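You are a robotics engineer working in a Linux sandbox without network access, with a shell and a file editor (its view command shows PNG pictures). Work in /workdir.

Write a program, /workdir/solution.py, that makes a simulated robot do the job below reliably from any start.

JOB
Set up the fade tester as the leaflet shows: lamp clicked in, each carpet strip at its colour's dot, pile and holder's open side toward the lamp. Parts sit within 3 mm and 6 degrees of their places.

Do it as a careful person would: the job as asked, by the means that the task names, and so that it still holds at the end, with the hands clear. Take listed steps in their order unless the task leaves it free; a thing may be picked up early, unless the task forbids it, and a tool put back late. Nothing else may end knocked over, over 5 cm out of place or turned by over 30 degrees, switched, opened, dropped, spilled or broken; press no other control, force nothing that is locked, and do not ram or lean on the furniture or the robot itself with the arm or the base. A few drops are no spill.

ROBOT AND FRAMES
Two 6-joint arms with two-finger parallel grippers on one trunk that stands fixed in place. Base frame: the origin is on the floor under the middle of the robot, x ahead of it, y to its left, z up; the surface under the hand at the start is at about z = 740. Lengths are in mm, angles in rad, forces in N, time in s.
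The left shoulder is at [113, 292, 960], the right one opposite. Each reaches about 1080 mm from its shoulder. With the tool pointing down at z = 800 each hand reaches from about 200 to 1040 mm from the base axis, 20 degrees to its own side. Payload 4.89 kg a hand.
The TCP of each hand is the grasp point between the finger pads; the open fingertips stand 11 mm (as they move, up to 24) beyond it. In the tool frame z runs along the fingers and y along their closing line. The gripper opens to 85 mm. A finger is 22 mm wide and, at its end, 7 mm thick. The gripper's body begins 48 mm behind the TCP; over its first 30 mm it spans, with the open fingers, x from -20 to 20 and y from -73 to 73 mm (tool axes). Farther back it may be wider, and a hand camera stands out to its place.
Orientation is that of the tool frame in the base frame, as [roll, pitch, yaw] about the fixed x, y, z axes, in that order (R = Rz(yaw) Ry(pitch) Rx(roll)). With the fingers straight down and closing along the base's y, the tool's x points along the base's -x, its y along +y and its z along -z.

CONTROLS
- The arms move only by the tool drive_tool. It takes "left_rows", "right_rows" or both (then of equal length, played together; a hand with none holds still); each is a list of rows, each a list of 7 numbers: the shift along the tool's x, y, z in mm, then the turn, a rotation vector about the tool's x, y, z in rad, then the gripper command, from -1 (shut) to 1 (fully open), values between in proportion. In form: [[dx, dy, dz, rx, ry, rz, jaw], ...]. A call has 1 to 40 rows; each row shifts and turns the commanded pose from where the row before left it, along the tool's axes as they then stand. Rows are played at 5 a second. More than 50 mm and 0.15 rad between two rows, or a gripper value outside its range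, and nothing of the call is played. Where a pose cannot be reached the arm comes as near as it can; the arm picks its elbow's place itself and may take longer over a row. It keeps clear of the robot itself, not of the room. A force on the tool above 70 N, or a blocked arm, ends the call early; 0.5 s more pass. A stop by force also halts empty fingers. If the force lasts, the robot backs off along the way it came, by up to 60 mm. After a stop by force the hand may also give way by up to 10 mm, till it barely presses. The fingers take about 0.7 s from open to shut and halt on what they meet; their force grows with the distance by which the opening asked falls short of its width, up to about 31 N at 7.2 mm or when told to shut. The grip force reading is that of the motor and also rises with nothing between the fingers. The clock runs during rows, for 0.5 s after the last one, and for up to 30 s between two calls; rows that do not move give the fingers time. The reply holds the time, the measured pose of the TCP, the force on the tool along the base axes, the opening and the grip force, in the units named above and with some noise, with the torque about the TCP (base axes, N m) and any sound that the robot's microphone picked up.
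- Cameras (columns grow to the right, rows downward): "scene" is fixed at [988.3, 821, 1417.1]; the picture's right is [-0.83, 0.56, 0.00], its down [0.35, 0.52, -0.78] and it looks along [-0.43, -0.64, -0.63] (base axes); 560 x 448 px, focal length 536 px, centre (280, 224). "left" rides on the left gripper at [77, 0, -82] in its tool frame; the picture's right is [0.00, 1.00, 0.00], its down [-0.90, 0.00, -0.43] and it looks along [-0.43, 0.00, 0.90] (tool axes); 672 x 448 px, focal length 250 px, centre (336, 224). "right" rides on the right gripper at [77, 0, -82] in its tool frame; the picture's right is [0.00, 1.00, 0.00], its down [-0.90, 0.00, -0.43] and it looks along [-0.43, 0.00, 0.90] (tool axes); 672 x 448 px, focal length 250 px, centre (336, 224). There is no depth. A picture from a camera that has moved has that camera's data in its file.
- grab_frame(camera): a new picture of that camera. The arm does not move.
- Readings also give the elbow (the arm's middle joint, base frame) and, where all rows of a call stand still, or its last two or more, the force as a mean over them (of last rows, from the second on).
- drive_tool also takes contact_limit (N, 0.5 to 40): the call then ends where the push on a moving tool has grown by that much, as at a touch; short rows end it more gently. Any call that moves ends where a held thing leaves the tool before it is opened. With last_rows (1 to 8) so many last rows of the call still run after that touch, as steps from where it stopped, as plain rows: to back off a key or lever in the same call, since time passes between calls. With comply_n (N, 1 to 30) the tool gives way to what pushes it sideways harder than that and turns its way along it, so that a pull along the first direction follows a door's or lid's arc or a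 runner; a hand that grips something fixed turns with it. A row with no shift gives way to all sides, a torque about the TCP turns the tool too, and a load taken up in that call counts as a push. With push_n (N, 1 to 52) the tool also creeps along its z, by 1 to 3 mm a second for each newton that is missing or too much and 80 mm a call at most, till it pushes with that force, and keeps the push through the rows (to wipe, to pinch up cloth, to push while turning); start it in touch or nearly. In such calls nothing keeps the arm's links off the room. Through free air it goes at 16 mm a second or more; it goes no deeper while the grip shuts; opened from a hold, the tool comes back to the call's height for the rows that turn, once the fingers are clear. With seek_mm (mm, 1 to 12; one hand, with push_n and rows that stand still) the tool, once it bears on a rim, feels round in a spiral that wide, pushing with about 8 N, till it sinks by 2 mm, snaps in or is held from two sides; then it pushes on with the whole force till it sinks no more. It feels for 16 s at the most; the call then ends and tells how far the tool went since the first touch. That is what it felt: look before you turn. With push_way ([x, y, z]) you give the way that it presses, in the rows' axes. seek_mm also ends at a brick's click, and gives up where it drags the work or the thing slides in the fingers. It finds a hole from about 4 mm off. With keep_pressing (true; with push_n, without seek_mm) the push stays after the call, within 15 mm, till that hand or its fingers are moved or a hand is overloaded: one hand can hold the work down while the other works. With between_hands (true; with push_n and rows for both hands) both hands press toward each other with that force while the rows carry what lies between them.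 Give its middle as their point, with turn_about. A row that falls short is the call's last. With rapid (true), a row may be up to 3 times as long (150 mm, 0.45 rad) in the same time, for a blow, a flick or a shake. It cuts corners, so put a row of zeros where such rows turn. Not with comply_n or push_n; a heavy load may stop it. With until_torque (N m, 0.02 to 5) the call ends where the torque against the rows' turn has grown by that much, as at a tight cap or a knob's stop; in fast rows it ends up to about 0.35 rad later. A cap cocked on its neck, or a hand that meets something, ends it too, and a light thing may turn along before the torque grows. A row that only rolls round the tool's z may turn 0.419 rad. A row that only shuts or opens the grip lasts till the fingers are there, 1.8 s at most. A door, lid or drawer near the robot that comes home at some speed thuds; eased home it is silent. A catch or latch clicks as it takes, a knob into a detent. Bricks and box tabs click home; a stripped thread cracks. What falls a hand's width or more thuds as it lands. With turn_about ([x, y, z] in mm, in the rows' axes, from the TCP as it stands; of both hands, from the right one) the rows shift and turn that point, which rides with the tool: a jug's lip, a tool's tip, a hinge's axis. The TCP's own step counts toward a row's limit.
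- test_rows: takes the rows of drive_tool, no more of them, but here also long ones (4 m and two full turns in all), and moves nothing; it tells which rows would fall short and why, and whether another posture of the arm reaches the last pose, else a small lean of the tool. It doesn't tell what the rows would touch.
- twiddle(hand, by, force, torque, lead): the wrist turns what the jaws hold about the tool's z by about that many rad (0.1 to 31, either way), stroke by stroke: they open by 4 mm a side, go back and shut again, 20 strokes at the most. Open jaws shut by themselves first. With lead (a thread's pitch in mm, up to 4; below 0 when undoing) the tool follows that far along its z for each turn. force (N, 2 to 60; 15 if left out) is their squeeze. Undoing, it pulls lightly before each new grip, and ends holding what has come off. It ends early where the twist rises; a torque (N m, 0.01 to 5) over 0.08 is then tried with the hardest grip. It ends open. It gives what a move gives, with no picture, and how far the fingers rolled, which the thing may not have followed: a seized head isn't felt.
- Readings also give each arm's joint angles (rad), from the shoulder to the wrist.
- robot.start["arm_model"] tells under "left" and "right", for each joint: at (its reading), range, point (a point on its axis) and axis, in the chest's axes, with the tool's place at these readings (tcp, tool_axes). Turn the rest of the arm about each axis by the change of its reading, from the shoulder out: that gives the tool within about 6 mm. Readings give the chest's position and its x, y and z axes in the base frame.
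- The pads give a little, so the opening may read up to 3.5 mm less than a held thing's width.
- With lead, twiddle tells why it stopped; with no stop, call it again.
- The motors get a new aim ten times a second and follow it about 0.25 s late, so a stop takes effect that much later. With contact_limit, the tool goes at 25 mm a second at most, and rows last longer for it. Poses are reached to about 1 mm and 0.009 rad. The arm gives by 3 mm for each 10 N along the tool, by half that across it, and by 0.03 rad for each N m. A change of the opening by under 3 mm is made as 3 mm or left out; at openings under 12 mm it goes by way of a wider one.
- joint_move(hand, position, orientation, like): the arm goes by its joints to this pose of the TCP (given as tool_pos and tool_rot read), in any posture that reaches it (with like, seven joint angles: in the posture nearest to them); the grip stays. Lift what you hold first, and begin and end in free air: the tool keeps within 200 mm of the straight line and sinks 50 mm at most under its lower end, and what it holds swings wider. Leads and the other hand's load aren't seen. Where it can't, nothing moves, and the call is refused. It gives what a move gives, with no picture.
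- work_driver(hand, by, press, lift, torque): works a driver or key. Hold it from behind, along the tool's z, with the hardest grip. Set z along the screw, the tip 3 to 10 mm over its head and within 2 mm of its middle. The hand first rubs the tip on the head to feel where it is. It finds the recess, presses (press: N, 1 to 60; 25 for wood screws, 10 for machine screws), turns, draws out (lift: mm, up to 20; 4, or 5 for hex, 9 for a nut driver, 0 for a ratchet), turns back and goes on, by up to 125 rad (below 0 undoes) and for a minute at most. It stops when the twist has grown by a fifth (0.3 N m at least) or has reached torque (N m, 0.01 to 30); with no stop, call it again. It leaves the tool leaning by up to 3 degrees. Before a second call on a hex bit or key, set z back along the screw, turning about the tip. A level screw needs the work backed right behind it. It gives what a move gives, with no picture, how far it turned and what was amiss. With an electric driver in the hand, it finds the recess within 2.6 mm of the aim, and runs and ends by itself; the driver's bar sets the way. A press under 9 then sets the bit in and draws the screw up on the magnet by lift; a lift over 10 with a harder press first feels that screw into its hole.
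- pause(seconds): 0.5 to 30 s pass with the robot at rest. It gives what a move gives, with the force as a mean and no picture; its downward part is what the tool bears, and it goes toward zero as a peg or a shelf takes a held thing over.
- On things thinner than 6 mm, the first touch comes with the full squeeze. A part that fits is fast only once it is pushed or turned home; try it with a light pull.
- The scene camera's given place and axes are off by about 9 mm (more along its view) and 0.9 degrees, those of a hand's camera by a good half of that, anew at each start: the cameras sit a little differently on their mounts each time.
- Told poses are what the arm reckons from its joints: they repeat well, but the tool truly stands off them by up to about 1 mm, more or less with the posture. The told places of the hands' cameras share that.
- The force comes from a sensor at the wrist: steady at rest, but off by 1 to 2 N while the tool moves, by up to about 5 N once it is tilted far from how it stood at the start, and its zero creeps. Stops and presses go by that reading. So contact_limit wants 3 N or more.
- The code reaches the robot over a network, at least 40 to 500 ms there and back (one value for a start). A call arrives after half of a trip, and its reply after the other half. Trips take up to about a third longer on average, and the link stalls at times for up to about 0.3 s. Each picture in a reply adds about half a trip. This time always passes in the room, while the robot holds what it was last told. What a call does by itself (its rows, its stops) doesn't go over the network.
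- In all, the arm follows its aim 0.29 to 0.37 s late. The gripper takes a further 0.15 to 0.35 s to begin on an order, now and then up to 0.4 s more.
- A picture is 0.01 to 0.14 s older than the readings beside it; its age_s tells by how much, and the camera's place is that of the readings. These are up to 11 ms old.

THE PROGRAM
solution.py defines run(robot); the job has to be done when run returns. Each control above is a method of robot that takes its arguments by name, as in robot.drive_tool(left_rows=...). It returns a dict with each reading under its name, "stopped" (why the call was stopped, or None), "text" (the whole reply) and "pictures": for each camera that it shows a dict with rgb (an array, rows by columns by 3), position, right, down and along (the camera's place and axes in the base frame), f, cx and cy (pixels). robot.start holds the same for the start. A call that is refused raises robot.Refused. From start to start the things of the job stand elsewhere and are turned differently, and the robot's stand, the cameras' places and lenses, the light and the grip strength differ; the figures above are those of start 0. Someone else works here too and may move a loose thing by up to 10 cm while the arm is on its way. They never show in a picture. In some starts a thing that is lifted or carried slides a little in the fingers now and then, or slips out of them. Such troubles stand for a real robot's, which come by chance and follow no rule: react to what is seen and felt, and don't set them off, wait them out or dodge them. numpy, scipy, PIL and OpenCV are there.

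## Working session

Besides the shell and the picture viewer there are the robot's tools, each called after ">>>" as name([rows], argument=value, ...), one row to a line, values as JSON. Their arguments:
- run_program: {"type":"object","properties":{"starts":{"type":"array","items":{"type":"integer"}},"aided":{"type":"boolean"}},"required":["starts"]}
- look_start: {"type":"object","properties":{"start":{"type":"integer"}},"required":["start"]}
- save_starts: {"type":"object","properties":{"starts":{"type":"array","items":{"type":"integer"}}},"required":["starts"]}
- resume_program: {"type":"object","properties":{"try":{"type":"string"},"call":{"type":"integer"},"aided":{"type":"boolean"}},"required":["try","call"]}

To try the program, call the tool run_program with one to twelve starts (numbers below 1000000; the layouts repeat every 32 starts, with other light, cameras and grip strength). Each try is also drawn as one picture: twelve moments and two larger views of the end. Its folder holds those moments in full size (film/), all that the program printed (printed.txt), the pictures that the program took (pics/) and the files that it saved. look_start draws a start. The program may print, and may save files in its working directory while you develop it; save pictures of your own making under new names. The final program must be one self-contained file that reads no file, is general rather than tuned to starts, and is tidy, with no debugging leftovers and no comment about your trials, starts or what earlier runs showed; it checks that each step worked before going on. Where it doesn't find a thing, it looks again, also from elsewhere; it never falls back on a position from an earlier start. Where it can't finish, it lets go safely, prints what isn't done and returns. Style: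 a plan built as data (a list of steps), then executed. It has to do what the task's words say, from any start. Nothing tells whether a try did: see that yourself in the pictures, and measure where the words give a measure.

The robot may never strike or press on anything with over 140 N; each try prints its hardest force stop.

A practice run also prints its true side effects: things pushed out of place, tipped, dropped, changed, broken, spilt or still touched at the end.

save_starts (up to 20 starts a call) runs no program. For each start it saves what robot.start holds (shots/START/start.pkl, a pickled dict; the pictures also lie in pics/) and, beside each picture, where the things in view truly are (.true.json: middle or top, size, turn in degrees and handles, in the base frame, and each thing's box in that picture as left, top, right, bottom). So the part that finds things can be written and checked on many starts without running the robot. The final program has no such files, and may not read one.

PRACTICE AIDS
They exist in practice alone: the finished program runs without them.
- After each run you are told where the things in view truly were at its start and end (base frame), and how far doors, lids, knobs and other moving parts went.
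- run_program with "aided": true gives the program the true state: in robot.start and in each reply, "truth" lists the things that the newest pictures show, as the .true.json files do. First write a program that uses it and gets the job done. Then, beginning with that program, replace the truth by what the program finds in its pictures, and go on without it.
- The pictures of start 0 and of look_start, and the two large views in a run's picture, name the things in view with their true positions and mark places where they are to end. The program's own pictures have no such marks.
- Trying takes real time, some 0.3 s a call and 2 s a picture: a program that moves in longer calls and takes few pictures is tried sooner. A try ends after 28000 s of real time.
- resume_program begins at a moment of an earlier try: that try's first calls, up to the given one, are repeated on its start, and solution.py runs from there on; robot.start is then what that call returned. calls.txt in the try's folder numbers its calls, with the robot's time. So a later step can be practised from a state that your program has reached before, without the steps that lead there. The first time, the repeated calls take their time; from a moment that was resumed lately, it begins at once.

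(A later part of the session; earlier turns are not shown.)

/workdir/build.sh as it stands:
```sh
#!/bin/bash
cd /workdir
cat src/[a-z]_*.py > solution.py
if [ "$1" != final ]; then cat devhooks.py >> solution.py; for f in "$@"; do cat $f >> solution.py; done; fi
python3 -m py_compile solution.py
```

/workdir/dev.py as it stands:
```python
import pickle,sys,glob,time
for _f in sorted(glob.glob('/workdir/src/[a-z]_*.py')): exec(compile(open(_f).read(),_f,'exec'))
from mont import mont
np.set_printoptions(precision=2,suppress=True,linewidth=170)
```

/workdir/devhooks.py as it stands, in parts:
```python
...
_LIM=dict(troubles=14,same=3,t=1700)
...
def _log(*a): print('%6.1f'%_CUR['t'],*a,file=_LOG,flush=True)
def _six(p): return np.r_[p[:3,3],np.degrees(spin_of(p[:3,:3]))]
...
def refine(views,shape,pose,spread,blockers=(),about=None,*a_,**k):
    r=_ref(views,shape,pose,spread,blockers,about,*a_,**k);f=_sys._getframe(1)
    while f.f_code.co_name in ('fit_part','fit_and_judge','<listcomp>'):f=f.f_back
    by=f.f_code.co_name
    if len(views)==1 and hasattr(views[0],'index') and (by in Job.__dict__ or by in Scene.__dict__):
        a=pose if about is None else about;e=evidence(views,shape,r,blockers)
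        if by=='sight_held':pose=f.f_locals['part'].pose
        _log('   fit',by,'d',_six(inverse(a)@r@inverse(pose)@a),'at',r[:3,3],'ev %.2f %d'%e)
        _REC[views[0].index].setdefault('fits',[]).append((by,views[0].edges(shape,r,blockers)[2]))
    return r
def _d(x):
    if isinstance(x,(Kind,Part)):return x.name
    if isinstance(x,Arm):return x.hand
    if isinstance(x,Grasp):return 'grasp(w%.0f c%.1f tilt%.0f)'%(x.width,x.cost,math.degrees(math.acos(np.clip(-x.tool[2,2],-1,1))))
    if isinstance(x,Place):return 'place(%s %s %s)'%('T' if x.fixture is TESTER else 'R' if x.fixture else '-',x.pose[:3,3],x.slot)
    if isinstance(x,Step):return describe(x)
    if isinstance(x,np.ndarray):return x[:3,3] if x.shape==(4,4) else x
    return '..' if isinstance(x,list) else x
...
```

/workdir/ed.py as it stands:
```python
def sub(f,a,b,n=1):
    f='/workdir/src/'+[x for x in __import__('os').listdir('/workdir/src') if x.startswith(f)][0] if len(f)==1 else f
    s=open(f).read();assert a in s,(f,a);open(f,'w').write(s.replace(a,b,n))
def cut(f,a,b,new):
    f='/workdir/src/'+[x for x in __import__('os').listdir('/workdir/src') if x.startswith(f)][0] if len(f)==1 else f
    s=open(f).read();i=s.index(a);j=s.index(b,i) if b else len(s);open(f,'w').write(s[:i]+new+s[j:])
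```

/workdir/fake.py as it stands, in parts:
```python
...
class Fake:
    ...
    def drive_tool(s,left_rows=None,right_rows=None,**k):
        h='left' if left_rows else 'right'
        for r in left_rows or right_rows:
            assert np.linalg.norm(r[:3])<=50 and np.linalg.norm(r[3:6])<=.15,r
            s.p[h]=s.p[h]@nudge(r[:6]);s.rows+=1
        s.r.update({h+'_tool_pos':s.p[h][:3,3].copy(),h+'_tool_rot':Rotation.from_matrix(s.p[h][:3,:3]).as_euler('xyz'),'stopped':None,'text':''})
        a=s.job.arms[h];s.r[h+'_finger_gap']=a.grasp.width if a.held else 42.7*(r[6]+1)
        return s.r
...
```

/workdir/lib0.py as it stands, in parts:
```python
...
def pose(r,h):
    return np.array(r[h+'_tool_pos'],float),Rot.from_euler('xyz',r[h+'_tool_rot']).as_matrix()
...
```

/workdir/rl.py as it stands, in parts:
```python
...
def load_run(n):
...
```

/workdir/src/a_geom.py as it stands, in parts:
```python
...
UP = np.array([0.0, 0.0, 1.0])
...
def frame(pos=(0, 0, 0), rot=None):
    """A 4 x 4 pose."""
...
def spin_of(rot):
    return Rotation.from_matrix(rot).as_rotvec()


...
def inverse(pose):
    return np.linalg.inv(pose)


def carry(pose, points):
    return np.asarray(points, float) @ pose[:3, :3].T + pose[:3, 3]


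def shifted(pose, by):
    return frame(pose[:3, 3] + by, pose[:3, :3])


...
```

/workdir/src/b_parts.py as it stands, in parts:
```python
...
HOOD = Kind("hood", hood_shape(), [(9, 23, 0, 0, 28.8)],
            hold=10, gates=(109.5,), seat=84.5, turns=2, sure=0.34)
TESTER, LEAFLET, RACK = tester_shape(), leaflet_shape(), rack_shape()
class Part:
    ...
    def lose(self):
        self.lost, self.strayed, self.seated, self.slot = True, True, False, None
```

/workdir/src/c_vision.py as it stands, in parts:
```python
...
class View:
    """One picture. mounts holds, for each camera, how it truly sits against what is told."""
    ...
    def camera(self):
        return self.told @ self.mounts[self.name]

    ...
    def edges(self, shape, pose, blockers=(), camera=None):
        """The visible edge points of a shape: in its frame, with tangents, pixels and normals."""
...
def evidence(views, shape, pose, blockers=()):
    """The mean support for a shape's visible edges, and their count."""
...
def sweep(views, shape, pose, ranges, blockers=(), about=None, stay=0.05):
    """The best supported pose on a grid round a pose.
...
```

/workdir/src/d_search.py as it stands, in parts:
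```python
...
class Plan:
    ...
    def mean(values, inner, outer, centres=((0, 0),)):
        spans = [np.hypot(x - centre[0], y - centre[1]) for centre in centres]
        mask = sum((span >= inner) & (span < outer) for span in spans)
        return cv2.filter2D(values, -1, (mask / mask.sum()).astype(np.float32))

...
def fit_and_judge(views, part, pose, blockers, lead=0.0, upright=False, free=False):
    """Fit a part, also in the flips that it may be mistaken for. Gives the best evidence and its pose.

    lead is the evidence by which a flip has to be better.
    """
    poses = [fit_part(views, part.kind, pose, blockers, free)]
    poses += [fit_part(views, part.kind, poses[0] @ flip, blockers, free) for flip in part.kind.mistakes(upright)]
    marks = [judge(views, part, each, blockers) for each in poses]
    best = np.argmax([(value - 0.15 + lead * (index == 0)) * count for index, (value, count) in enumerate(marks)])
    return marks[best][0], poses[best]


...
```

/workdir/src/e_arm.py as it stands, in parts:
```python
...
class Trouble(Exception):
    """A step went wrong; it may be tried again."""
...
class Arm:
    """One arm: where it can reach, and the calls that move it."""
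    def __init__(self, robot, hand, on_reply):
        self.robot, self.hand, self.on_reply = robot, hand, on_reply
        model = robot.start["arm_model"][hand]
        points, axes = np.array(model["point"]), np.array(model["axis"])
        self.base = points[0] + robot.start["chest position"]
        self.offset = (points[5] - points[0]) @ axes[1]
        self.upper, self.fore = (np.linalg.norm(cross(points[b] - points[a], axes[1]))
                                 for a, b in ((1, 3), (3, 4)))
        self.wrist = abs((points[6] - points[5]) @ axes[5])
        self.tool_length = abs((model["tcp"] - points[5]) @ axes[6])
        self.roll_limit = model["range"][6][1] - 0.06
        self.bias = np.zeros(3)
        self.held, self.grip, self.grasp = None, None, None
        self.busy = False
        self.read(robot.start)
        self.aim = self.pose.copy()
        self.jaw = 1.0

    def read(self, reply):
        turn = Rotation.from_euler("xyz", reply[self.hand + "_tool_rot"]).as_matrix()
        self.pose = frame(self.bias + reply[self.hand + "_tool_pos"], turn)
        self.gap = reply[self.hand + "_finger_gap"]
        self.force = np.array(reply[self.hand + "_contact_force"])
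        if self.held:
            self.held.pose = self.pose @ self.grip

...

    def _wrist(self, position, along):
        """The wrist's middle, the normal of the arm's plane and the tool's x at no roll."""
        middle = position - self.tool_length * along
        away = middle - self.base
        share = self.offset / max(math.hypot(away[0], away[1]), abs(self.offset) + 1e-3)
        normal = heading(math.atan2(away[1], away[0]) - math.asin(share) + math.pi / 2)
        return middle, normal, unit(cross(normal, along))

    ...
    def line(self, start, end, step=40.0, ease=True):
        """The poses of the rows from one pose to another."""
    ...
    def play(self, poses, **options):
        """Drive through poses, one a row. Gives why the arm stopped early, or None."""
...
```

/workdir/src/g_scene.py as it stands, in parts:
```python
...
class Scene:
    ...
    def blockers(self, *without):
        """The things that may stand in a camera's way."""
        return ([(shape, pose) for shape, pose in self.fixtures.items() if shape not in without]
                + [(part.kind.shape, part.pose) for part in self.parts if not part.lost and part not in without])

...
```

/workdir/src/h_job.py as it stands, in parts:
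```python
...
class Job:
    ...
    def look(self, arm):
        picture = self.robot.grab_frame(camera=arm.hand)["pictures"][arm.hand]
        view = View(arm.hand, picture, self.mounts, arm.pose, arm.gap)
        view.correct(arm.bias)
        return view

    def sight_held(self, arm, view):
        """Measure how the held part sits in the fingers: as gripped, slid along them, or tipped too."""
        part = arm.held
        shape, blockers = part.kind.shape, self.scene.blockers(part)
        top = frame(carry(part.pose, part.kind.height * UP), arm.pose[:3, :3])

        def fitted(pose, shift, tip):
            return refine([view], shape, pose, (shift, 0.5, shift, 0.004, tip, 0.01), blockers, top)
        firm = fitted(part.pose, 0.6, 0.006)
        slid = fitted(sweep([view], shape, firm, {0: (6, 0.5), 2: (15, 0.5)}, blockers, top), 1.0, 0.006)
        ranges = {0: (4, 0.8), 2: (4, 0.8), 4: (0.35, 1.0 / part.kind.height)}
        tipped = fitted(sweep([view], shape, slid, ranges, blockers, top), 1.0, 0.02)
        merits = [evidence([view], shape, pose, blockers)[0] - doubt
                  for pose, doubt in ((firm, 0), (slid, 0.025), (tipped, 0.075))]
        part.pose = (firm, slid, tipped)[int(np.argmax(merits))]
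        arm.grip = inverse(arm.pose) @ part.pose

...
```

```bash
cd /workdir && cat > e2.py <<'EOF'
from ed import *
sub('e',"""        self.bias = np.zeros(3)
""","""        self.bias, self.drift, self.eyes = np.zeros(3), np.zeros(3), []
""")
sub('e',"frame(self.bias + reply[","frame(self.bias + self.drift + reply[")
sub('e',"""    def _wrist(""",'''    def agree(self, eye):
        """Shift the tool's reckoning so that it agrees with the told place of its camera."""
        self.eyes.append(carry(inverse(self.pose), eye + self.drift))
        shift = eye - carry(self.pose, np.mean(self.eyes, 0))
        self.drift = self.drift + shift
        self.pose, self.aim = shifted(self.pose, shift), shifted(self.aim, shift)
        if self.held:
            self.held.pose = self.pose @ self.grip

    def _wrist(''')
sub('h',"""        view = View(arm.hand, picture""","""        arm.agree(arm.bias + picture["position"])
        view = View(arm.hand, picture""")
sub('h',"""        firm = fitted(part.pose, 0.6, 0.006)
        slid = fitted(sweep([view], shape, firm, {0: (6, 0.5), 2: (15, 0.5)}, blockers, top), 1.0, 0.006)
""","""        firm = fitted(sweep([view], shape, part.pose, {0: (1.5, 0.5), 1: (1.5, 0.5)}, blockers, top), 0.6, 0.006)
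        ranges = {0: (6, 0.5), 1: (1.5, 0.5), 2: (15, 0.5)}
        slid = fitted(sweep([view], shape, part.pose, ranges, blockers, top, stay=0.03), 1.0, 0.006)
""")
sub('d',"""    best = np.argmax([(value - 0.15 + lead * (index == 0)) * count for index, (value, count) in enumerate(marks)])
""","""    chance = max(value for value, _ in marks) / 2
    best = np.argmax([(value - chance + lead * (index == 0)) * count for index, (value, count) in enumerate(marks)])
""")
sub('b',"gates=(109.5,), seat=84.5","gates=(109.5,), seat=84.2")
sub('devhooks.py',"""        if by=='sight_held':pose=f.f_locals['part'].pose
""","")
sub('devhooks.py',"""def _d(x):""","""_sh=Job.sight_held
def _sh2(self,arm,view):
    g=arm.grip.copy();_sh(self,arm,view);p=arm.held;top=frame(carry(g,p.kind.height*UP))
    _log('   held d',_six(inverse(top)@arm.grip@inverse(g)@top),'ev %.2f %d'%evidence([view],p.kind.shape,p.pose,self.scene.blockers(p)))
    _REC[view.index].setdefault('fits',[]).append(('held',view.edges(p.kind.shape,p.pose,self.scene.blockers(p))[2]))
Job.sight_held=_sh2
def _d(x):""")
EOF
python3 e2.py && grep -n "feel" runs/012_start{0,1,7}/log.txt | grep touch | awk '{print $0}' | grep -v " 12 touch" | sed 's/.*touch//' | cut -c1-30 | tail -48 | paste - - - -
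cat > x_drop.py <<'EOF'


# ---- dev: forced drops
import random as _rnd
_DROP=dict(p={'lamp tube':1,'amber sleeve':1,'clear sleeve':1,'lamp lid':1,'holder':2,'strip':2,'hood':2},seed=0)
_LIM.update(troubles=40,same=4,t=3200)
_mv=Arm.move
def _mv2(self,*wps,**k):
    by=_sys._getframe(1).f_code.co_name;p=self.held
    if 'rs' not in _DROP:_DROP['rs']=_rnd.Random(_DROP['seed']+int(self.robot.start['left_tool_pos'][0]*10))
    if p and by=='travel' and not getattr(p,'dropped',0) and not p.strayed and _DROP['p'].get(p.kind.name,0)>0:
        _DROP['p'][p.kind.name]-=1;p.dropped=1
        poses=[]
        for a,b in zip((self.aim,*wps),wps):poses+=self.line(a,b,45.)
        n=_DROP['rs'].randrange(max(1,len(poses)-1));some=(poses+poses[-1:]*4)[:n+4]
        if n>36:self.play(some[:n-20]);some=some[n-20:];n=20
        steps=[inverse(a)@b for a,b in zip([self.aim]+some,some)]
        rows=[[*map(float,s[:3,3]),*map(float,spin_of(s[:3,:3])),self.jaw if i<n else min(1.,(self.gap+14)/42.7-1)] for i,s in enumerate(steps)]
        reply=self.robot.drive_tool(**{self.hand+'_rows':rows});self.jaw=rows[-1][-1];self.on_reply(reply);self.aim=self.pose.copy()
        _log('   FORCED DROP',p.name,p.middle);self.held=None;p.lose()
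        raise Trouble(f"the {p.name} slipped out of the fingers")
    return _mv(self,*wps,**k)
Arm.move=_mv2
EOF
./build.sh x_drop.py && echo built
```

```text
 [-63.73   0.06  15.03] F [-0.	 [  0.66 -64.11  15.29] F [0.4	 [64.66 -0.01 84.3 ] F [1.1 0.	 [-1.07 63.54 84.34] F [ 0.5 -
 [-63.81  -0.19  85.37] F [ 0.	 [  0.05 -64.04  84.37] F [ 0.	 [ 0.22  0.06 11.71] F [0.9 0.	 [-0.15  0.44  8.78] F [0.2 0.
 [ 0.4  -0.08 -1.54] F [0.5 0.	 [ -0.07  -0.31 114.06] F [0.3	 [63.64 -0.55 -1.21] F [ 0.2 -	 [ 0.68 63.92 -1.1 ] F [ 0.5 -
 [-64.44  -0.24  -1.13] F [-0.	 [-279.71 -120.38  -44.17] F [	 [ -0.12 -64.51  -0.81] F [ 0.	 [63.41 -0.55 14.51] F [ 0.4 -
 [-0.41 63.76 14.62] F [0.2 0.	 [-64.02  -0.83  15.6 ] F [0. 	 [  0.54 -63.82  14.97] F [0.4	 [64.62 -0.37 83.69] F [0.1 0.
 [ 0.78 63.42 84.03] F [ 0.1 -	 [-63.31  -0.48  84.23] F [0. 	 [  0.95 -63.86  84.08] F [0.3	 [-0.17  0.24 12.55] F [0.2 0.
 [ 0.03 -0.45 10.76] F [0.2 0.	 [-0.45 -0.15  0.55] F [-0.2 -	 [  0.72   0.02 114.86] F [-0.	 [  0.28 -64.47  -0.68] F [ 0.
 [63.73 -0.23 -0.67] F [-0.2 -	 [-0.2  63.91 11.01] F [1.3 0.	 [ 0.65 63.34 12.15] F [0.8 0.	 [-0.13 64.95 10.64] F [ 2.4 -
 [-0.91 63.81  9.59] F [2.  0.	 [-0.72 64.1   0.92] F [2.1 0.	 [-63.81  -0.2   -1.06] F [ 0.	 [  0.05 -64.86  15.05] F [ 0.
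 [63.59 -0.17 13.93] F [-0.1 -	 [ 0.61 64.25 17.09] F [-0.1 -	 [-63.63   0.24  14.99] F [ 0.	 [ -0.04 -66.42  82.44] F [ 0.
 [ 64.2   -0.11 109.53] F [ 0.	 [ 64.63  -0.93 109.63] F [-0.	 [ 64.34   0.88 109.53] F [-0.	 [ 63.21  -0.78 109.43] F [ 0.
 [ 63.67  -0.44 109.14] F [-0.	 [65.01  0.62 83.14] F [ 0.1 -	 [ 1.   63.65 84.89] F [-0.4 -	 [-62.62   0.56  83.76] F [-0.
built
```

```bash
cd /workdir && sed -n '/fit the holder at the green/,/fit the holder at the yellow/p' runs/012_start7/log.txt | cut -c1-150;  sed -n '/fit the hood at the red/,/fit the hood at the green/p' runs/012_start7/log.txt | cut -c1-150 | tail -42
```

```text
 350.1 fit the holder at the green dot
 350.1 take right holder grasp(w18 c10.0 tilt30)
 356.9 look 41 right take call 180
 356.9    fit sight_loose d [-1.14  0.27  0.07  0.    0.   -0.4 ] at [ 939.06 -108.22  739.82] ev 0.47 181
 356.9    fit sight_loose d [-0.13  0.25  0.13  0.    0.    0.46] at [ 938.93 -107.96  739.95] ev 0.40 182
 361.9    feel [  0.   0. -36.] 5 free [ 917.1  -101.27  810.3 ] F [ 0.5 -0.3  0.3] gap 38.4
 365.8 put right place(T [ 0.   64.05 -0.7 ] 1)
 371.3 look 42 right enter call 187
 371.3    fit sight_fixture d [ 0.22 -0.27 -0.12  0.    0.    0.08] at [ 599.31 -194.18  783.81] ev 0.56 463
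 374.9    feel [ -0.   -0.  -23.8] 5 free [-0.06 63.91 17.45] F [1.3 0.8 0.4] gap 18.2
 377.9    feel [-0.  -0.  -9.3] 4 touch [-0.2  63.91 11.01] F [1.3 0.  0.2] gap 18.2
 382.0    feel [-0.  -0.  -9.2] 4 touch [ 0.65 63.34 12.15] F [0.8 0.6 0.9] gap 18.2
 387.4    feel [-0.  -0.  -8.9] 4 touch [-0.13 64.95 10.64] F [ 2.4 -0.7  0.1] gap 18.2
 393.0    feel [-0. -0. -9.] 4 touch [-0.91 63.81  9.59] F [2.  0.8 0.1] gap 18.2
 394.2 look 43 right enter call 204
 394.2    fit sight_fixture d [-0.15 -0.11 -0.06  0.    0.   -0.03] at [ 599.28 -194.36  783.75] ev 0.54 450
 397.9    feel [-0.  -0.  -9.1] 4 free [-0.35 63.84  7.  ] F [1.8 0.3 0.2] gap 18.2
 400.1    feel [ -0.   -0.  -15.7] 6 touch [-0.72 64.1   0.92] F [2.1 0.5 2.6] gap 18.2
 404.1 look 44 right put call 210
 404.1    fit sight_fixture d [-0.09 -0.04  0.04  0.    0.    0.04] at [ 599.24 -194.45  783.79] ev 0.57 420
 404.1    fit sight_put d [ 0.03  0.55  0.09  0.07 -0.15 -0.61] at [ 553.51 -149.57  783.17] ev 0.48 157
 404.1 fit the holder at the yellow dot
 617.0 look 65 right look_about call 310
 617.0 search None cpu 2.7
 617.0       hood  [ 285.38 -236.18  753.91] up [-0.  0. -1.] yaw 21  ev 0.48 764
 617.0 fit the hood at the red dot
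 617.0 take right hood grasp(w46 c0.0 tilt0)
 623.9 look 66 right take call 312
 623.9    fit sight_loose d [ 0.22  0.   -0.38  0.    0.    0.16] at [ 357.41 -157.13  740.14] ev 0.59 139
 627.7    feel [ -0.  -0. -36.] 5 free [ 357.4  -157.37  772.3 ] F [ 0.1 -1.   0.2] gap 65.6
 631.6 put right place(T [ -0.   -64.05  84.5 ] 3)
 639.3 look 67 right enter call 318
 639.3    fit sight_fixture d [-0.    0.45 -0.35 -0.    0.    0.05] at [ 598.53 -193.94  783.3 ] ev 0.60 205
 639.3    fit aim_for d [ 1.28  0.06  0.08  0.05  0.08 -0.18] at [ 645.25 -240.54  797.68] ev 0.43 144
 642.8    feel [ -0.   -0.  -20.5] 5 free [  0.03 -66.21 114.94] F [ 0.1 -0.5 -0.3] gap 46.4
 646.1    feel [-0.  -0.  -9.1] 4 free [ -0.18 -66.28 104.54] F [-0.1 -0.7 -0.2] gap 46.4
 649.0    feel [ -0.  -0. -28.] 6 touch [ -0.04 -66.42  82.44] F [ 0.  -0.2  1.7] gap 46.4
 652.9 look 68 right put call 326
 652.9    fit sight_fixture d [ 0.14 -0.36  0.23 -0.    0.    0.04] at [ 598.88 -194.09  783.53] ev 0.58 205
 652.9    fit sight_put d [-0.2   0.25 -0.41 -0.03  0.35 -0.45] at [ 644.14 -241.11  867.62] ev 0.44 138
 652.9 fit the hood at the blue dot
 652.9 take right hood grasp(w46 c0.0 tilt0)
 657.0 look 69 right take call 328
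 657.0    fit sight_loose d [-0.28 -0.54 -0.25 -0.   -0.   -0.16] at [627.69 -51.48 739.89] ev 0.46 138
 660.9    feel [  0.   0. -36.] 5 free [628.1  -51.37 770.7 ] F [ 0.1 -0.4  0.2] gap 66.6
 664.8 put right place(T [64.05  0.   84.5 ] 0)
 671.8 look 70 right enter call 334
 671.8    fit sight_fixture d [-0.24 -0.1  -0.2  -0.   -0.   -0.05] at [ 598.78 -194.33  783.33] ev 0.56 215
 671.8    fit aim_for d [ 0.02 -0.19  0.05  0.03  0.09 -0.06] at [ 644.08 -149.39  797.77] ev 0.38 103
 675.4    feel [ -0.   -0.  -21.8] 5 free [ 63.92  -0.25 114.63] F [ 0.  -0.1 -0.2] gap 46.4
 678.6    feel [-0. -0. -9.] 4 touch [ 64.2   -0.11 109.53] F [ 0.4 -0.6  0.8] gap 46.4
 682.8    feel [-0.  -0.  -8.8] 4 touch [ 64.63  -0.93 109.63] F [-0.2 -0.9  0.8] gap 46.4
 686.9    feel [-0.  -0.  -8.8] 4 touch [ 64.34   0.88 109.53] F [-0.1 -0.2  1.1] gap 46.4
 691.1    feel [-0.  -0.  -8.9] 4 touch [ 63.21  -0.78 109.43] F [ 0.1 -0.5  1.2] gap 46.4
 692.3 look 71 right enter call 349
 692.3    fit sight_fixture d [-0.2   0.23  0.02 -0.   -0.   -0.06] at [ 598.47 -194.31  783.35] ev 0.61 164
 692.3    fit aim_for d [-0.3   0.13 -0.    0.03 -0.12  0.15] at [ 643.52 -149.52  797.78] ev 0.41 60
 695.7    feel [-0.  -0.  -8.7] 4 touch [ 63.67  -0.44 109.14] F [-0.1 -0.4  0.8] gap 46.4
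 700.1    feel [-0.  -0.  -8.6] 4 free [ 64.65   0.41 105.24] F [ 0.3 -0.4  0. ] gap 46.4
 702.9    feel [ -0.   -0.  -28.7] 6 touch [65.01  0.62 83.14] F [ 0.1 -0.4  1.6] gap 46.4
 706.8 look 72 right put call 358
 706.8    fit sight_fixture d [ 0.46  0.05 -0.01 -0.   -0.    0.  ] at [ 598.77 -193.95  783.33] ev 0.56 194
 706.8    fit sight_put d [-0.21 -0.01 -0.62 -0.02  0.34 -0.08] at [ 644.99 -149.29  867.21] ev 0.51 138
 706.8 fit the hood at the green dot
```

>>> run_program(starts=[3,4])

```text
start 3: the program ran to its end; ended at 267 s after 101 calls; force stops 0; side effects: fade drum is still touched; picture: runs/013_start3/film.png
truly, at the start (base frame, mm): strip holder middle [682.0, 246.0, 773.0], turned 81.0 degrees; red fade strip middle [834.0, 135.0, 795.0], turned -135.0 degrees; black hood middle [575.0, 141.0, 754.0], turned -149.0 degrees; strip holder middle [776.0, 319.0, 773.0], turned -135.0 degrees; blue fade strip middle [752.0, 217.0, 795.0], turned -135.0 degrees; black hood middle [377.0, -85.0, 754.0], turned 90.0 degrees; strip holder middle [877.0, 237.0, 773.0], turned -169.0 degrees; green fade strip middle [875.0, 94.0, 795.0], turned -135.0 degrees; black hood middle [526.0, 107.0, 754.0], turned 158.0 degrees; strip holder middle [955.0, 150.0, 773.0], turned 45.0 degrees; yellow fade strip middle [793.0, 176.0, 795.0], turned -135.0 degrees; black hood middle [694.0, -312.0, 754.0], turned -42.0 degrees; amber filter sleeve middle [629.0, -196.0, 795.0], turned -123.0 degrees; clear filter sleeve middle [483.0, -193.0, 802.0], turned -84.0 degrees; lamp lid middle [455.0, 21.0, 756.0], turned -126.0 degrees; lamp tube middle [509.0, -54.0, 800.0], turned -108.0 degrees
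truly, at the end (base frame, mm): strip holder middle [682.0, 246.0, 773.0], turned 81.0 degrees; red fade strip middle [834.0, 135.0, 795.0], turned -135.0 degrees; black hood middle [575.0, 141.0, 754.0], turned -149.0 degrees; strip holder middle [776.0, 319.0, 773.0], turned -135.0 degrees; blue fade strip middle [752.0, 217.0, 795.0], turned -135.0 degrees; black hood middle [377.0, -85.0, 754.0], turned 90.0 degrees; strip holder middle [877.0, 237.0, 773.0], turned -169.0 degrees; green fade strip middle [875.0, 94.0, 795.0], turned -135.0 degrees; black hood middle [526.0, 107.0, 754.0], turned 158.0 degrees; strip holder middle [955.0, 150.0, 773.0], turned 45.0 degrees; yellow fade strip middle [793.0, 176.0, 795.0], turned -135.0 degrees; black hood middle [694.0, -312.0, 754.0], turned -42.0 degrees; amber filter sleeve middle [629.0, -196.0, 795.0], turned -123.0 degrees; clear filter sleeve middle [483.0, -193.0, 802.0], turned -84.0 degrees; lamp lid middle [455.0, 21.0, 756.0], turned -126.0 degrees; lamp tube middle [704.0, -33.0, 791.0], turned 76.0 degrees
At the lamp tube: the lamp tube slipped out of the fingers.
At the lamp tube: the fingers met something at the lamp tube.
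At the lamp tube: the fingers met something at the lamp tube.
At the lamp tube: the fingers met something at the lamp tube.
EXC on.py", line 1965, in g
    if _CUR['troubles']>_LIM['troubles'] or ('slipped' not in k and _CUR[k]>=_LIM['same']):raise _Abort(k)
                                                                                           ^^^^^^^^^^^^^^^
<run_path>._Abort: the fingers met something at the lamp tube

start 4: the program ran to its end; ended at 490 s after 200 calls; force stops 0; side effects: none; picture: runs/013_start4/film.png
truly, at the start (base frame, mm): strip holder middle [792.0, 317.0, 773.0], turned 88.0 degrees; red fade strip middle [791.0, 160.0, 795.0], turned -137.0 degrees; black hood middle [418.0, 0.0, 754.0], turned -70.0 degrees; strip holder middle [847.0, 253.0, 773.0], turned -131.0 degrees; blue fade strip middle [711.0, 244.0, 795.0], turned -137.0 degrees; black hood middle [543.0, -259.0, 754.0], turned -67.0 degrees; strip holder middle [905.0, 338.0, 773.0], turned -73.0 degrees; green fade strip middle [831.0, 118.0, 795.0], turned -137.0 degrees; black hood middle [390.0, -84.0, 754.0], turned -162.0 degrees; strip holder middle [940.0, 240.0, 773.0], turned -128.0 degrees; yellow fade strip middle [751.0, 202.0, 795.0], turned -137.0 degrees; black hood middle [510.0, 144.0, 754.0], turned 130.0 degrees; amber filter sleeve middle [574.0, -139.0, 795.0], turned -153.0 degrees; clear filter sleeve middle [460.0, -103.0, 802.0], turned 49.0 degrees; lamp lid middle [455.0, 69.0, 756.0], turned 44.0 degrees; lamp tube middle [514.0, -21.0, 800.0], turned -140.0 degrees
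truly, at the end (base frame, mm): strip holder middle [792.0, 317.0, 773.0], turned 88.0 degrees; red fade strip middle [791.0, 160.0, 795.0], turned -137.0 degrees; black hood middle [418.0, 0.0, 754.0], turned -70.0 degrees; strip holder middle [847.0, 253.0, 773.0], turned -131.0 degrees; blue fade strip middle [711.0, 244.0, 795.0], turned -137.0 degrees; black hood middle [542.0, -266.0, 754.0], turned -62.0 degrees; strip holder middle [905.0, 338.0, 773.0], turned -73.0 degrees; green fade strip middle [831.0, 118.0, 795.0], turned -137.0 degrees; black hood middle [390.0, -84.0, 754.0], turned -162.0 degrees; strip holder middle [940.0, 240.0, 773.0], turned -128.0 degrees; yellow fade strip middle [751.0, 202.0, 795.0], turned -137.0 degrees; black hood middle [510.0, 144.0, 754.0], turned 130.0 degrees; amber filter sleeve middle [504.0, -215.0, 754.0], turned 72.0 degrees; clear filter sleeve middle [460.0, -103.0, 802.0], turned 49.0 degrees; lamp lid middle [455.0, 70.0, 756.0], turned 44.0 degrees; lamp tube middle [668.0, 39.0, 846.0], turned 134.0 degrees
At the lamp tube: the lamp tube slipped out of the fingers.
At the lamp tube: the fingers met something at the lamp tube.
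At the amber sleeve: the amber sleeve slipped out of the fingers.
At the amber sleeve: the hood is not where it was.
At the amber sleeve: the fingers missed the amber sleeve.
At the amber sleeve: the right arm fell short.
At the amber sleeve: the fingers missed the amber sleeve.
At the amber sleeve: the right arm fell short.
At the amber sleeve: the fingers missed the amber sleeve.
At the amber sleeve: the right arm fell short.
Stopped: the amber sleeve failed 12 times.
Not done: the amber sleeve; the clear sleeve; the lamp lid; the holder at the red dot; the holder at the blue dot; the holder at the green dot; the holder at the yellow dot; the strip at the red dot; the strip at the blue dot; the strip at the green dot; the strip at the yellow dot; the hood at the red dot; the hood at the blue dot; the hood at the green dot; the hood at the yellow dot; the last look at the tester.
```

```bash
cd /workdir; sed -n '35,200p' runs/013_start3/log.txt | cut -c1-150 | grep -v "look_about call" | head -50; echo; sed -n '35,200p' runs/013_start4/log.txt | cut -c1-150 | grep -v "look_about call"
```

```text
  74.3 fit the lamp tube
  74.3 take right lamp tube grasp(w15 c0.0 tilt0)
  92.3 look 16 right take call 38
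  92.3    fit sight_loose d [ 0.08  0.17  0.08  0.    0.   -0.  ] at [508.81 -52.76 748.82] ev 0.43 183
  98.0    feel [ -0.   0. -36.] 5 free [509.17 -53.16 856.62] F [-0.3  0.2 -0.3] gap 35.6
 102.1 put right place(T [ 0.   0.  10.8] None)
 104.6    FORCED DROP lamp tube [703.25   4.41 885.22]
 104.6    LOST lamp tube [703.25   4.41 885.22] by _mv2
 104.6 TROUBLE in put the lamp tube slipped out of the fingers
 104.6 TROUBLE in fit the lamp tube slipped out of the fingers
 108.4 find_lost
 108.4 look_about [703.25   4.41 885.22] 0.0
 129.0 search None cpu 2.4
 129.0       lamp tube  [703.94 -32.23 790.79] up [ 1. -0. -0.] yaw -14  ev 0.38 805
 129.0 fit the lamp tube
 129.0 take right lamp tube grasp(w15 c15.0 tilt60)
 140.7 look 21 right take call 56
 140.7    fit sight_loose d [ 0.45 -0.31 -0.4  -0.   -0.   -0.29] at [654.44 -19.98 790.39] ev 0.43 201
 140.7    fit sight_loose d [ 0.27 -0.21 -0.23 -0.   -0.   -0.22] at [754.55 -45.5  790.16] ev 0.26 196
 146.8    feel [  0.   0. -36.] 5 touch [752.   -44.09 814.44] F [0.1 0.3 0.9] gap 25.5
 146.8    LOST lamp tube [704.39 -32.54 790.39] by take
 146.8 TROUBLE in take the fingers met something at the lamp tube
 146.8 TROUBLE in fit the fingers met something at the lamp tube
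 150.6 find_lost
 150.6 look_about [704.39 -32.54 790.39] 0.0
 170.5 search None cpu 2.3
 170.5       lamp tube  [704.51 -32.12 791.21] up [ 1. -0.  0.] yaw 166  ev 0.37 809
 170.5 fit the lamp tube
 170.5 take right lamp tube grasp(w15 c15.0 tilt60)
 182.1 look 26 right take call 71
 182.1    fit sight_loose d [ 0.11  0.14 -0.5  -0.   -0.    0.06] at [654.56 -19.9  790.71] ev 0.42 201
 182.1    fit sight_loose d [ 0.73 -0.01 -0.17 -0.   -0.    1.02] at [755.62 -43.17 790.54] ev 0.28 199
 186.8    feel [ -0.  -0. -36.] 5 touch [752.37 -43.37 814.76] F [1.  0.4 1.6] gap 25.5
 186.8    LOST lamp tube [704.62 -31.98 790.71] by take
 186.8 TROUBLE in take the fingers met something at the lamp tube
 186.8 TROUBLE in fit the fingers met something at the lamp tube
 190.7 find_lost
 190.7 look_about [704.62 -31.98 790.71] 0.0
 210.4 search None cpu 2.4
 210.4       lamp tube  [704.1  -32.08 791.04] up [ 1. -0. -0.] yaw -14  ev 0.37 809
 210.4 fit the lamp tube
 210.4 take right lamp tube grasp(w15 c15.0 tilt60)
 222.2 look 31 right take call 85
 222.2    fit sight_loose d [ 0.49  0.18 -0.43 -0.   -0.   -0.26] at [654.59 -19.57 790.61] ev 0.40 201
 222.2    fit sight_loose d [ 0.25 -0.14 -0.17 -0.   -0.    0.86] at [755.02 -43.63 790.43] ev 0.27 199
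 226.9    feel [  0.   0. -36.] 5 touch [751.64 -43.54 814.13] F [-0.3  0.3  1.6] gap 25.5
 226.9    LOST lamp tube [704.59 -31.91 790.61] by take
 226.9 TROUBLE in take the fingers met something at the lamp tube
 226.9 TROUBLE in fit the fingers met something at the lamp tube
 230.8 find_lost

  66.0 fit the lamp tube
  66.0 take right lamp tube grasp(w15 c0.0 tilt0)
  84.2 look 16 right take call 38
  84.2    fit sight_loose d [ 0.16  0.02 -0.02  0.    0.    0.  ] at [514.06 -19.49 748.72] ev 0.39 183
  89.3    feel [ -0.   0. -36.] 5 free [513.98 -19.03 857.14] F [-0.3  0.   0.5] gap 35.5
  93.3 put right place(T [ 0.   0.  10.8] None)
  95.3    FORCED DROP lamp tube [657.36  36.05 905.72]
  95.3    LOST lamp tube [657.36  36.05 905.72] by _mv2
  95.3 TROUBLE in put the lamp tube slipped out of the fingers
  95.3 TROUBLE in fit the lamp tube slipped out of the fingers
  99.3 find_lost
  99.3 look_about [657.36  36.05 905.72] 0.0
 118.1 search None cpu 2.3
 118.1       lamp tube  [510.17  40.99 747.71] up [ 1.  0. -0.] yaw -176  ev 0.34 678
 118.1 fit the lamp tube
 118.1 take right lamp tube grasp(w15 c16.0 tilt40)
 125.5 look 21 right take call 56
 125.5    fit sight_loose d [-0.34 -0.16 -0.19 -0.    0.    0.  ] at [561.25  43.78 747.52] ev 0.42 192
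 125.5    fit sight_loose d [ 0.75  0.09 -0.1  -0.    0.   -0.08] at [459.17  38.03 747.42] ev 0.22 212
 129.6    feel [ -0.8  13.8 -33.3] 5 touch [479.8   30.11 768.41] F [1.3 0.4 1.8] gap 26.0
 129.6    LOST lamp tube [509.84  40.83 747.52] by take
 129.6 TROUBLE in take the fingers met something at the lamp tube
 129.6 TROUBLE in fit the fingers met something at the lamp tube
 133.3 find_lost
 133.3 look_about [509.84  40.83 747.52] 0.0
 151.0 search None cpu 6.3
 151.0       lamp tube  [509.71  40.82 747.68] up [ 1. -0. -0.] yaw -177  ev 0.29 772
 151.0 fit the lamp tube
 151.0 take right lamp tube grasp(w15 c16.0 tilt40)
 170.9 look 26 right take call 71
 170.9    fit sight_loose d [-0.11  0.46 -0.45 -0.    0.    0.04] at [562.01  44.23 747.23] ev 0.44 194
 170.9    fit sight_loose d [ 0.04  0.02 -0.08 -0.    0.   -0.11] at [459.22  38.45 747.15] ev 0.22 208
 174.8    feel [ -0.8  13.8 -33.3] 5 free [480.17  30.41 768.74] F [ 1.9 -1.2  5.1] gap 25.5
 178.6 put right place(- [513.9  -19.51 748.  ] None)
 188.8 look 27 right enter call 78
 188.8    held d [-0.09 -0.31  0.45 -0.04 -0.21  0.21] ev 0.42 182
 192.4    feel [ -0.   -0.  -22.9] 5 free [-153.79  -59.46  -17.93] F [ 1.8  1.3 -0.3] gap 12.8
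 197.0    feel [-0.  -0.  -9.6] 4 free [-154.88  -59.25  -29.03] F [1.9 0.9 0. ] gap 12.8
 199.2    feel [ -0.   -0.  -14.7] 6 touch [-153.88  -59.08  -35.18] F [2.2 0.4 0.8] gap 12.8
 203.2 look 28 right put call 87
 203.2    fit sight_put d [-0.49 -0.45 -0.05  0.02 -0.06  0.  ] at [513.85 -20.24 747.95] ev 0.41 203
 203.2 fit the lamp tube
 203.2 take right lamp tube grasp(w15 c0.0 tilt0)
 208.0 look 29 right take call 89
 208.0    fit sight_loose d [-0.08 -0.35  0.03 -0.    0.    0.01] at [513.07 -19.19 747.98] ev 0.41 183
 208.0    fit sight_loose d [-1.3  -0.56 -0.01 -0.   -0.    0.02] at [511.86 -19.79 850.97] ev 0.26 192
 211.8    feel [ -0.   0. -36.] 5 free [513.47 -19.13 856.96] F [-0.1  0.3  0.3] gap 34.8
 215.8 put right place(T [ 0.   0.  10.8] None)
 218.4 look 30 right enter call 95
 218.4    held d [-0.46 -0.33  0.    0.05  0.02  0.  ] ev 0.40 187
 218.4    fit sight_fixture d [ 0.16 -0.07 -0.07  0.    0.    0.02] at [668.63  39.92 783.63] ev 0.50 772
 222.2    feel [ -0.   -0.  -22.7] 5 free [ 0.17  0.59 26.96] F [0. 0. 0.] gap 14.8
 225.3    feel [-0.  -0.  -8.5] 4 free [ 0.36  0.29 17.76] F [ 0.3 -0.4  0.1] gap 14.8
 227.7    feel [ -0.  -0. -15.] 6 touch [ 0.36  0.39 10.96] F [-0.1  0.   0.6] gap 14.8
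 227.7 click right
 230.2    feel [-0. -0. -6.] 25 free [ 0.56  0.6  10.66] F [-0.5 -0.8 11.7] gap 14.8
 232.8    TEXT heard: snap
 232.8    feel [-0. -0. -6.] 25 free [1.56 0.27 9.36] F [-1.6 -1.6 20.3] gap 14.8
 238.8 look 31 right put call 106
 238.8    fit sight_fixture d [-0.29 -0.06 -0.12  0.    0.   -0.  ] at [668.34  39.86 783.52] ev 0.50 810
 238.8    fit sight_put d [-0.18  0.08  0.15 -0.03  0.11  0.  ] at [668.53  39.86 794.46] ev 0.37 163
 238.8 fit the amber sleeve
 238.8 take right amber sleeve grasp(w27 c0.0 tilt0)
 242.0 look 32 right take call 108
 242.0    fit sight_loose d [ 0.15 -0.11  0.    0.   -0.   -0.  ] at [ 574.17 -138.33  739.8 ] ev 0.37 206
 245.9    feel [  0.  -0. -36.] 5 free [ 573.98 -137.97  848.26] F [-0.1  0.3 -0.2] gap 46.5
 249.7 put right place(T [0.  0.  9.3] None)
 252.3    FORCED DROP amber sleeve [663.81  32.14 997.1 ]
 252.3    LOST amber sleeve [663.81  32.14 997.1 ] by _mv2
 252.3 TROUBLE in put the amber sleeve slipped out of the fingers
 252.3 TROUBLE in fit the amber sleeve slipped out of the fingers
 255.9 find_lost
 255.9 look_about [663.81  32.14 997.1 ] 0.0
 274.7 search None cpu 4.2
 274.7       amber sleeve LOST [663.81  32.14 997.1 ] up [ 0. -0.  1.] yaw -158  ev -0.01 75
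 274.7 look_about [663.81  32.14 997.1 ] 0.5
 294.9 search None cpu 4.1
 294.9       amber sleeve LOST [663.81  32.14 997.1 ] up [ 0. -0.  1.] yaw -158  ev 0.04 76
 294.9 look_about [668.34  39.86 783.52] 0.3
 314.2 search None cpu 4.4
 314.2       amber sleeve LOST [663.81  32.14 997.1 ] up [ 0. -0.  1.] yaw -158  ev 0.00 87
 314.2 look_about [ 543.34 -176.65  783.52] 0.0
 335.3 search None cpu 1.6
 335.3       amber sleeve  [ 504.3  -214.25  753.83] up [ 1. -0.  0.] yaw 162  ev 0.40 767
 335.3 fit the amber sleeve
 335.3 take right amber sleeve grasp(w27 c6.0 tilt30)
 350.6 look 49 right take call 150
 350.6    fit sight_loose d [ 0.38  0.16 -0.22  0.    0.    0.2 ] at [ 556.97 -231.14  753.61] ev 0.43 185
 350.6    fit missing d [-1.13  0.8  -0.26 -0.   -0.   -0.37] at [ 542.13 -257.28  740.41] ev -0.01 150
 350.6    LOST hood [ 543.49 -257.58  755.07] by check
 350.6 TROUBLE in take the hood is not where it was
 350.6 TROUBLE in fit the hood is not where it was
 350.6 find_lost
 350.6 look_about [ 543.49 -257.58  755.07] 0.0
 368.9 search None cpu 5.3
 368.9       hood  [ 541.9  -264.43  754.89] up [ 0. -0.  1.] yaw 28  ev 0.44 653
 368.9 fit the amber sleeve
 368.9 take right amber sleeve grasp(w27 c6.0 tilt30)
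 388.2 look 54 right take call 161
 388.2    fit sight_loose d [-0.3  -0.52 -0.15  0.    0.    0.24] at [ 556.75 -231.44  753.47] ev 0.44 201
 391.6    feel [  0.   0. -36.] 5 free [ 455.23 -198.8   802.07] F [2.5 1.  0.8] gap 46.5
 393.8    LOST amber sleeve [ 504.38 -214.61  753.47] by take
 393.8 TROUBLE in take the fingers missed the amber sleeve
 393.8 TROUBLE in fit the fingers missed the amber sleeve
 398.0 find_lost
 398.0 look_about [ 504.38 -214.61  753.47] 0.0
 415.7 search None cpu 1.2
 415.7       amber sleeve  [ 504.36 -214.17  753.78] up [ 1. -0.  0.] yaw 162  ev 0.39 804
 415.7 fit the amber sleeve
 415.7 take right amber sleeve grasp(w27 c6.0 tilt30)
 430.6 look 59 right take call 178
 430.6    fit sight_loose d [ 0.44 -0.02 -0.31  0.    0.    0.11] at [ 557.09 -231.25  753.47] ev 0.43 202
 433.1    feel [ -0.  -0. -36.] 5 free [ 455.12 -198.24  801.56] F [2.3 1.  0.7] gap 46.8
 435.3    LOST amber sleeve [ 504.8  -214.19  753.47] by take
 435.3 TROUBLE in take the fingers missed the amber sleeve
 435.3 TROUBLE in fit the fingers missed the amber sleeve
 439.5 find_lost
 439.5 look_about [ 504.8  -214.19  753.47] 0.0
 457.1 search None cpu 1.1
 457.1       amber sleeve  [ 504.31 -214.21  753.7 ] up [ 1. -0. -0.] yaw -18  ev 0.39 805
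 457.1 fit the amber sleeve
 457.1 take right amber sleeve grasp(w27 c6.0 tilt30)
 472.0 look 64 right take call 194
 472.0    fit sight_loose d [ 0.27  0.04 -0.2   0.    0.   -0.11] at [ 556.82 -231.36  753.51] ev 0.43 201
 474.4    feel [  0.   0. -36.] 5 free [ 455.38 -198.35  801.55] F [1.7 0.6 0.4] gap 46.8
 476.8    LOST amber sleeve [ 504.58 -214.17  753.51] by take
 476.8 TROUBLE in take the fingers missed the amber sleeve
 476.8 TROUBLE in fit the fingers missed the amber sleeve
 481.0 withdraw
 489.6 END cpu 55.246735344 pics 65 calls 200
```

View /workdir/runs/013_start4/film.png

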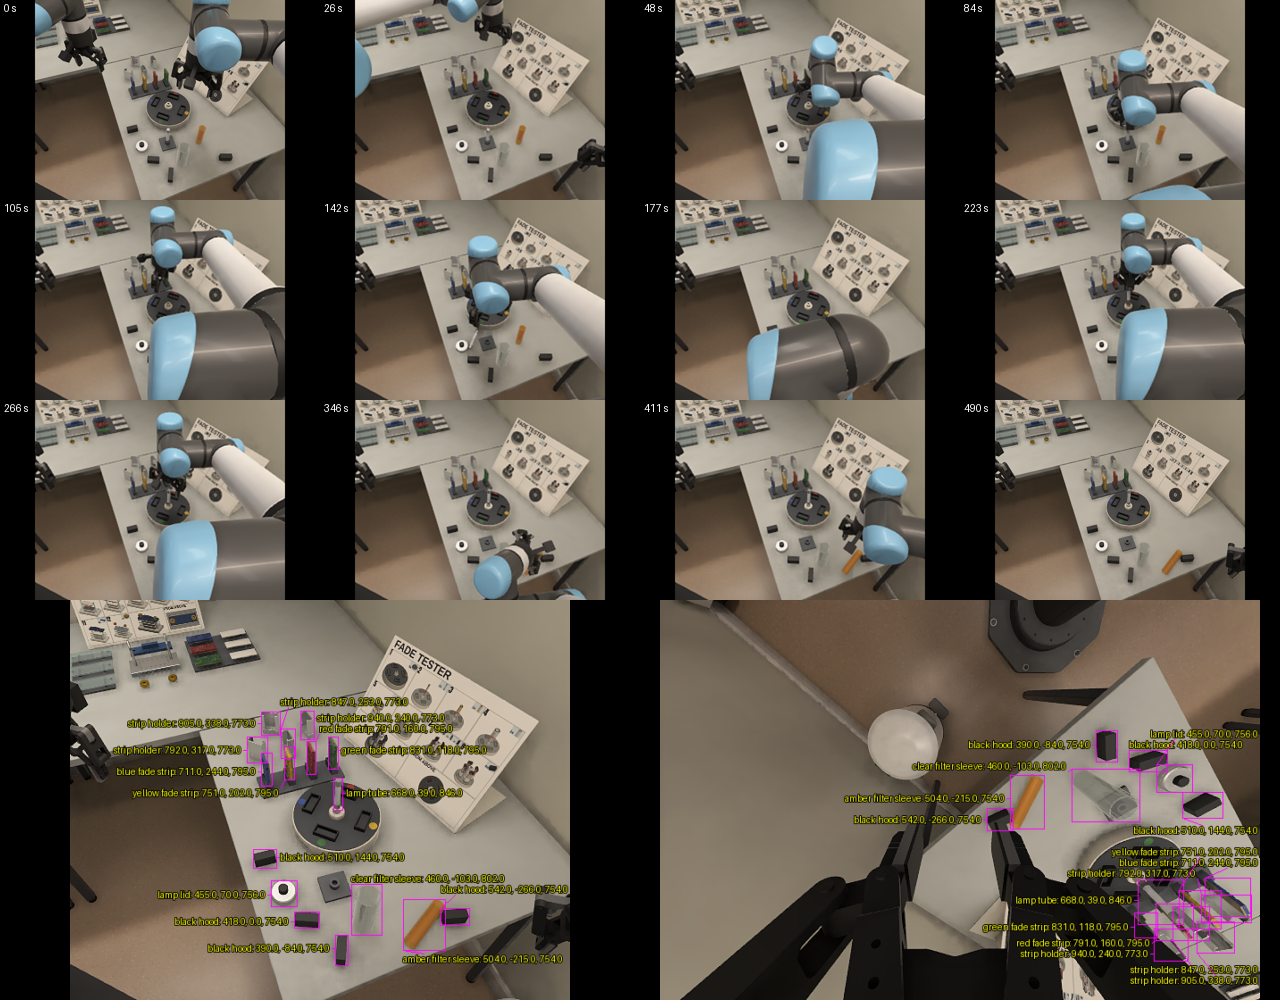

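```bash
cd /workdir && cat > t22.py <<'EOF'
from rl import *
import types
D,R,view=load_run('13/4');r=R[54];print(r['tool']);print({k:v for k,v in D['start']['arm_model']['right'].items() if k in('range','at')})
from fake import *
EOF
python3 t22.py; cat fake.py t17.py; grep -n "joint" runs/013_start4/printed.txt | head -3; sed -n '158,166p' runs/013_start4/calls.txt; ls runs/013_start4/film | head -20
```

```text
[[   0.47   -0.31    0.82  456.43]
 [  -0.16   -0.95   -0.27 -197.4 ]
 [   0.87   -0.     -0.5   808.37]
 [   0.      0.      0.      1.  ]]
{'at': [0.37158, 0.23021, 0.0, 1.51599, 1.74638, 1.56957, 0.37158], 'range': [[-2.96706, 2.96706], [-1.65806, 1.95477], [0.0, 0.0], [0.03491, 2.86234], [-1.15192, 4.76475], [-2.96706, 2.96706], [-3.05433, 3.05433]]}
from dev import *
L=pickle.load(open('/workdir/layouts.pkl','rb'));LEAF=pickle.load(open('/workdir/leaf.pkl','rb'))
K={'strip holder':HOLDER,'black hood':HOOD,'amber filter sleeve':AMBER,'clear filter sleeve':CLEAR,'lamp lid':LID,'lamp tube':LAMP}
class Fake:
    class Refused(Exception):pass
    def __init__(s,n):
        s.start=pickle.load(open(f'/workdir/shots/{n}/start.pkl','rb'));s.r={k:v for k,v in s.start.items() if k.startswith(('left','right'))};s.rows=0
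        s.p={h:frame(s.r[h+'_tool_pos'],Rotation.from_euler('xyz',s.r[h+'_tool_rot']).as_matrix()) for h in HANDS}
    def drive_tool(s,left_rows=None,right_rows=None,**k):
        h='left' if left_rows else 'right'
        for r in left_rows or right_rows:
            assert np.linalg.norm(r[:3])<=50 and np.linalg.norm(r[3:6])<=.15,r
            s.p[h]=s.p[h]@nudge(r[:6]);s.rows+=1
        s.r.update({h+'_tool_pos':s.p[h][:3,3].copy(),h+'_tool_rot':Rotation.from_matrix(s.p[h][:3,:3]).as_euler('xyz'),'stopped':None,'text':''})
        a=s.job.arms[h];s.r[h+'_finger_gap']=a.grasp.width if a.held else 42.7*(r[6]+1)
        return s.r
def make(n,dots=None):
    rb=Fake(n);j=rb.job=Job(rb);S=j.scene;_,x,y,yaw=L[n][0];S.fixtures[TESTER]=standing(x,y+4,np.radians(yaw),DECK)
    for t in L[n][1]:
        k=K.get(t['name'],STRIP);S.parts.append(Part(k,standing(*t['centre'][:2],math.radians(t['yaw']+90),TABLE+k.foot),t['name'].split()[0] if k is STRIP else None))
        if k is LAMP:S.stand=standing(*t['centre'][:2])
    st=[p for p in S.parts if p.kind is STRIP];S.fixtures[RACK]=standing(*np.mean([p.pose[:2,3] for p in st],0),yaw_of(st[0].pose))
    a=np.radians(-135-yaw);S.fixtures[LEAFLET]=LEAF.get(n,standing(x,y,a)@frame((70,200,0))@turned(x=LEAFLET_SLOPE))
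    while n not in LEAF and min(Obstacles(leaflet_solids(S.fixtures[LEAFLET])).gaps(carry(p.pose,p.kind.hull)).min() for p in S.parts)<20:S.fixtures[LEAFLET]=shifted(S.fixtures[LEAFLET],10*heading(a+np.pi/2))
    S.area=Delaunay([p.middle[:2] for p in S.parts]+[(x,y)]);S.dots=dots or list(np.random.RandomState(n).permutation(list(HUES)))
    for a in j.arms.values():a.move(j.rest(a))
    j.working=j.arms['right'];return j
def tilt(g):return round(math.degrees(math.acos(np.clip(-g.tool[2,2],-1,1))))
def take(self,arm,part,grasp):
    self.use(arm);arm.grasp=grasp;arm.open_to(grasp.opening);tool=grasp.approach(part.pose)
    self.travel(arm,shifted(tool,45*way_out(tool)));arm.move(tool);arm.held,arm.grip=part,inverse(grasp.tool);arm.move(shifted(arm.aim,30*UP))
    self.out.append(f"{part.kind.name[:4]}:{arm.hand[0]}{tilt(grasp) or ''}{'n' if not part.kind.round and grasp.width<20 else ''}{'X' if grasp.twist[0,0]<1 else ''}{'t' if grasp.opening-grasp.width<15 else ''}")
def put(self,arm,place):
    part=arm.held;T=self.scene.where(place);self.travel(arm,shifted(T,(place.gates[0]+28)*UP)@inverse(arm.grip));arm.move(T@inverse(arm.grip));arm.let_go()
    part.seated,part.slot=place.fixture is TESTER,place.slot
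    if not part.seated:self.out[-1]+='>STAGE'
Job.take,Job.put=take,put
def _insp(self,_):self.look=lambda a:0;self.out.append('views%d'%len(self.look_about(self.scene.tester[:3,3])));self.inspected=True
Job.inspect=_insp
from fake import *
TRIES_=3
import dev;dev.TRIES=3
for n in (map(int,sys.argv[1:]) if sys.argv[1:] else L):
    j=make(n);j.out=[];t=time.time()
    try:j.carry_out(PLAN);j.withdraw()
    except Stuck as e:j.out.append('STUCK '+str(e))
    print(n,'%.0fs rows %d'%(time.time()-t,j.robot.rows),' '.join(j.out),flush=True)
158 369.1 s grab_frame
159 383.4 s drive_tool
160 388.2 s drive_tool
161 388.3 s grab_frame
162 389.5 s drive_tool
163 390.6 s drive_tool
164 391.6 s drive_tool
165 393.8 s drive_tool
166 396.0 s drive_tool
00_0s.png
01_26s.png
02_48s.png
03_84s.png
04_105s.png
05_142s.png
06_177s.png
07_223s.png
08_266s.png
09_346s.png
10_411s.png
11_490s.png
```

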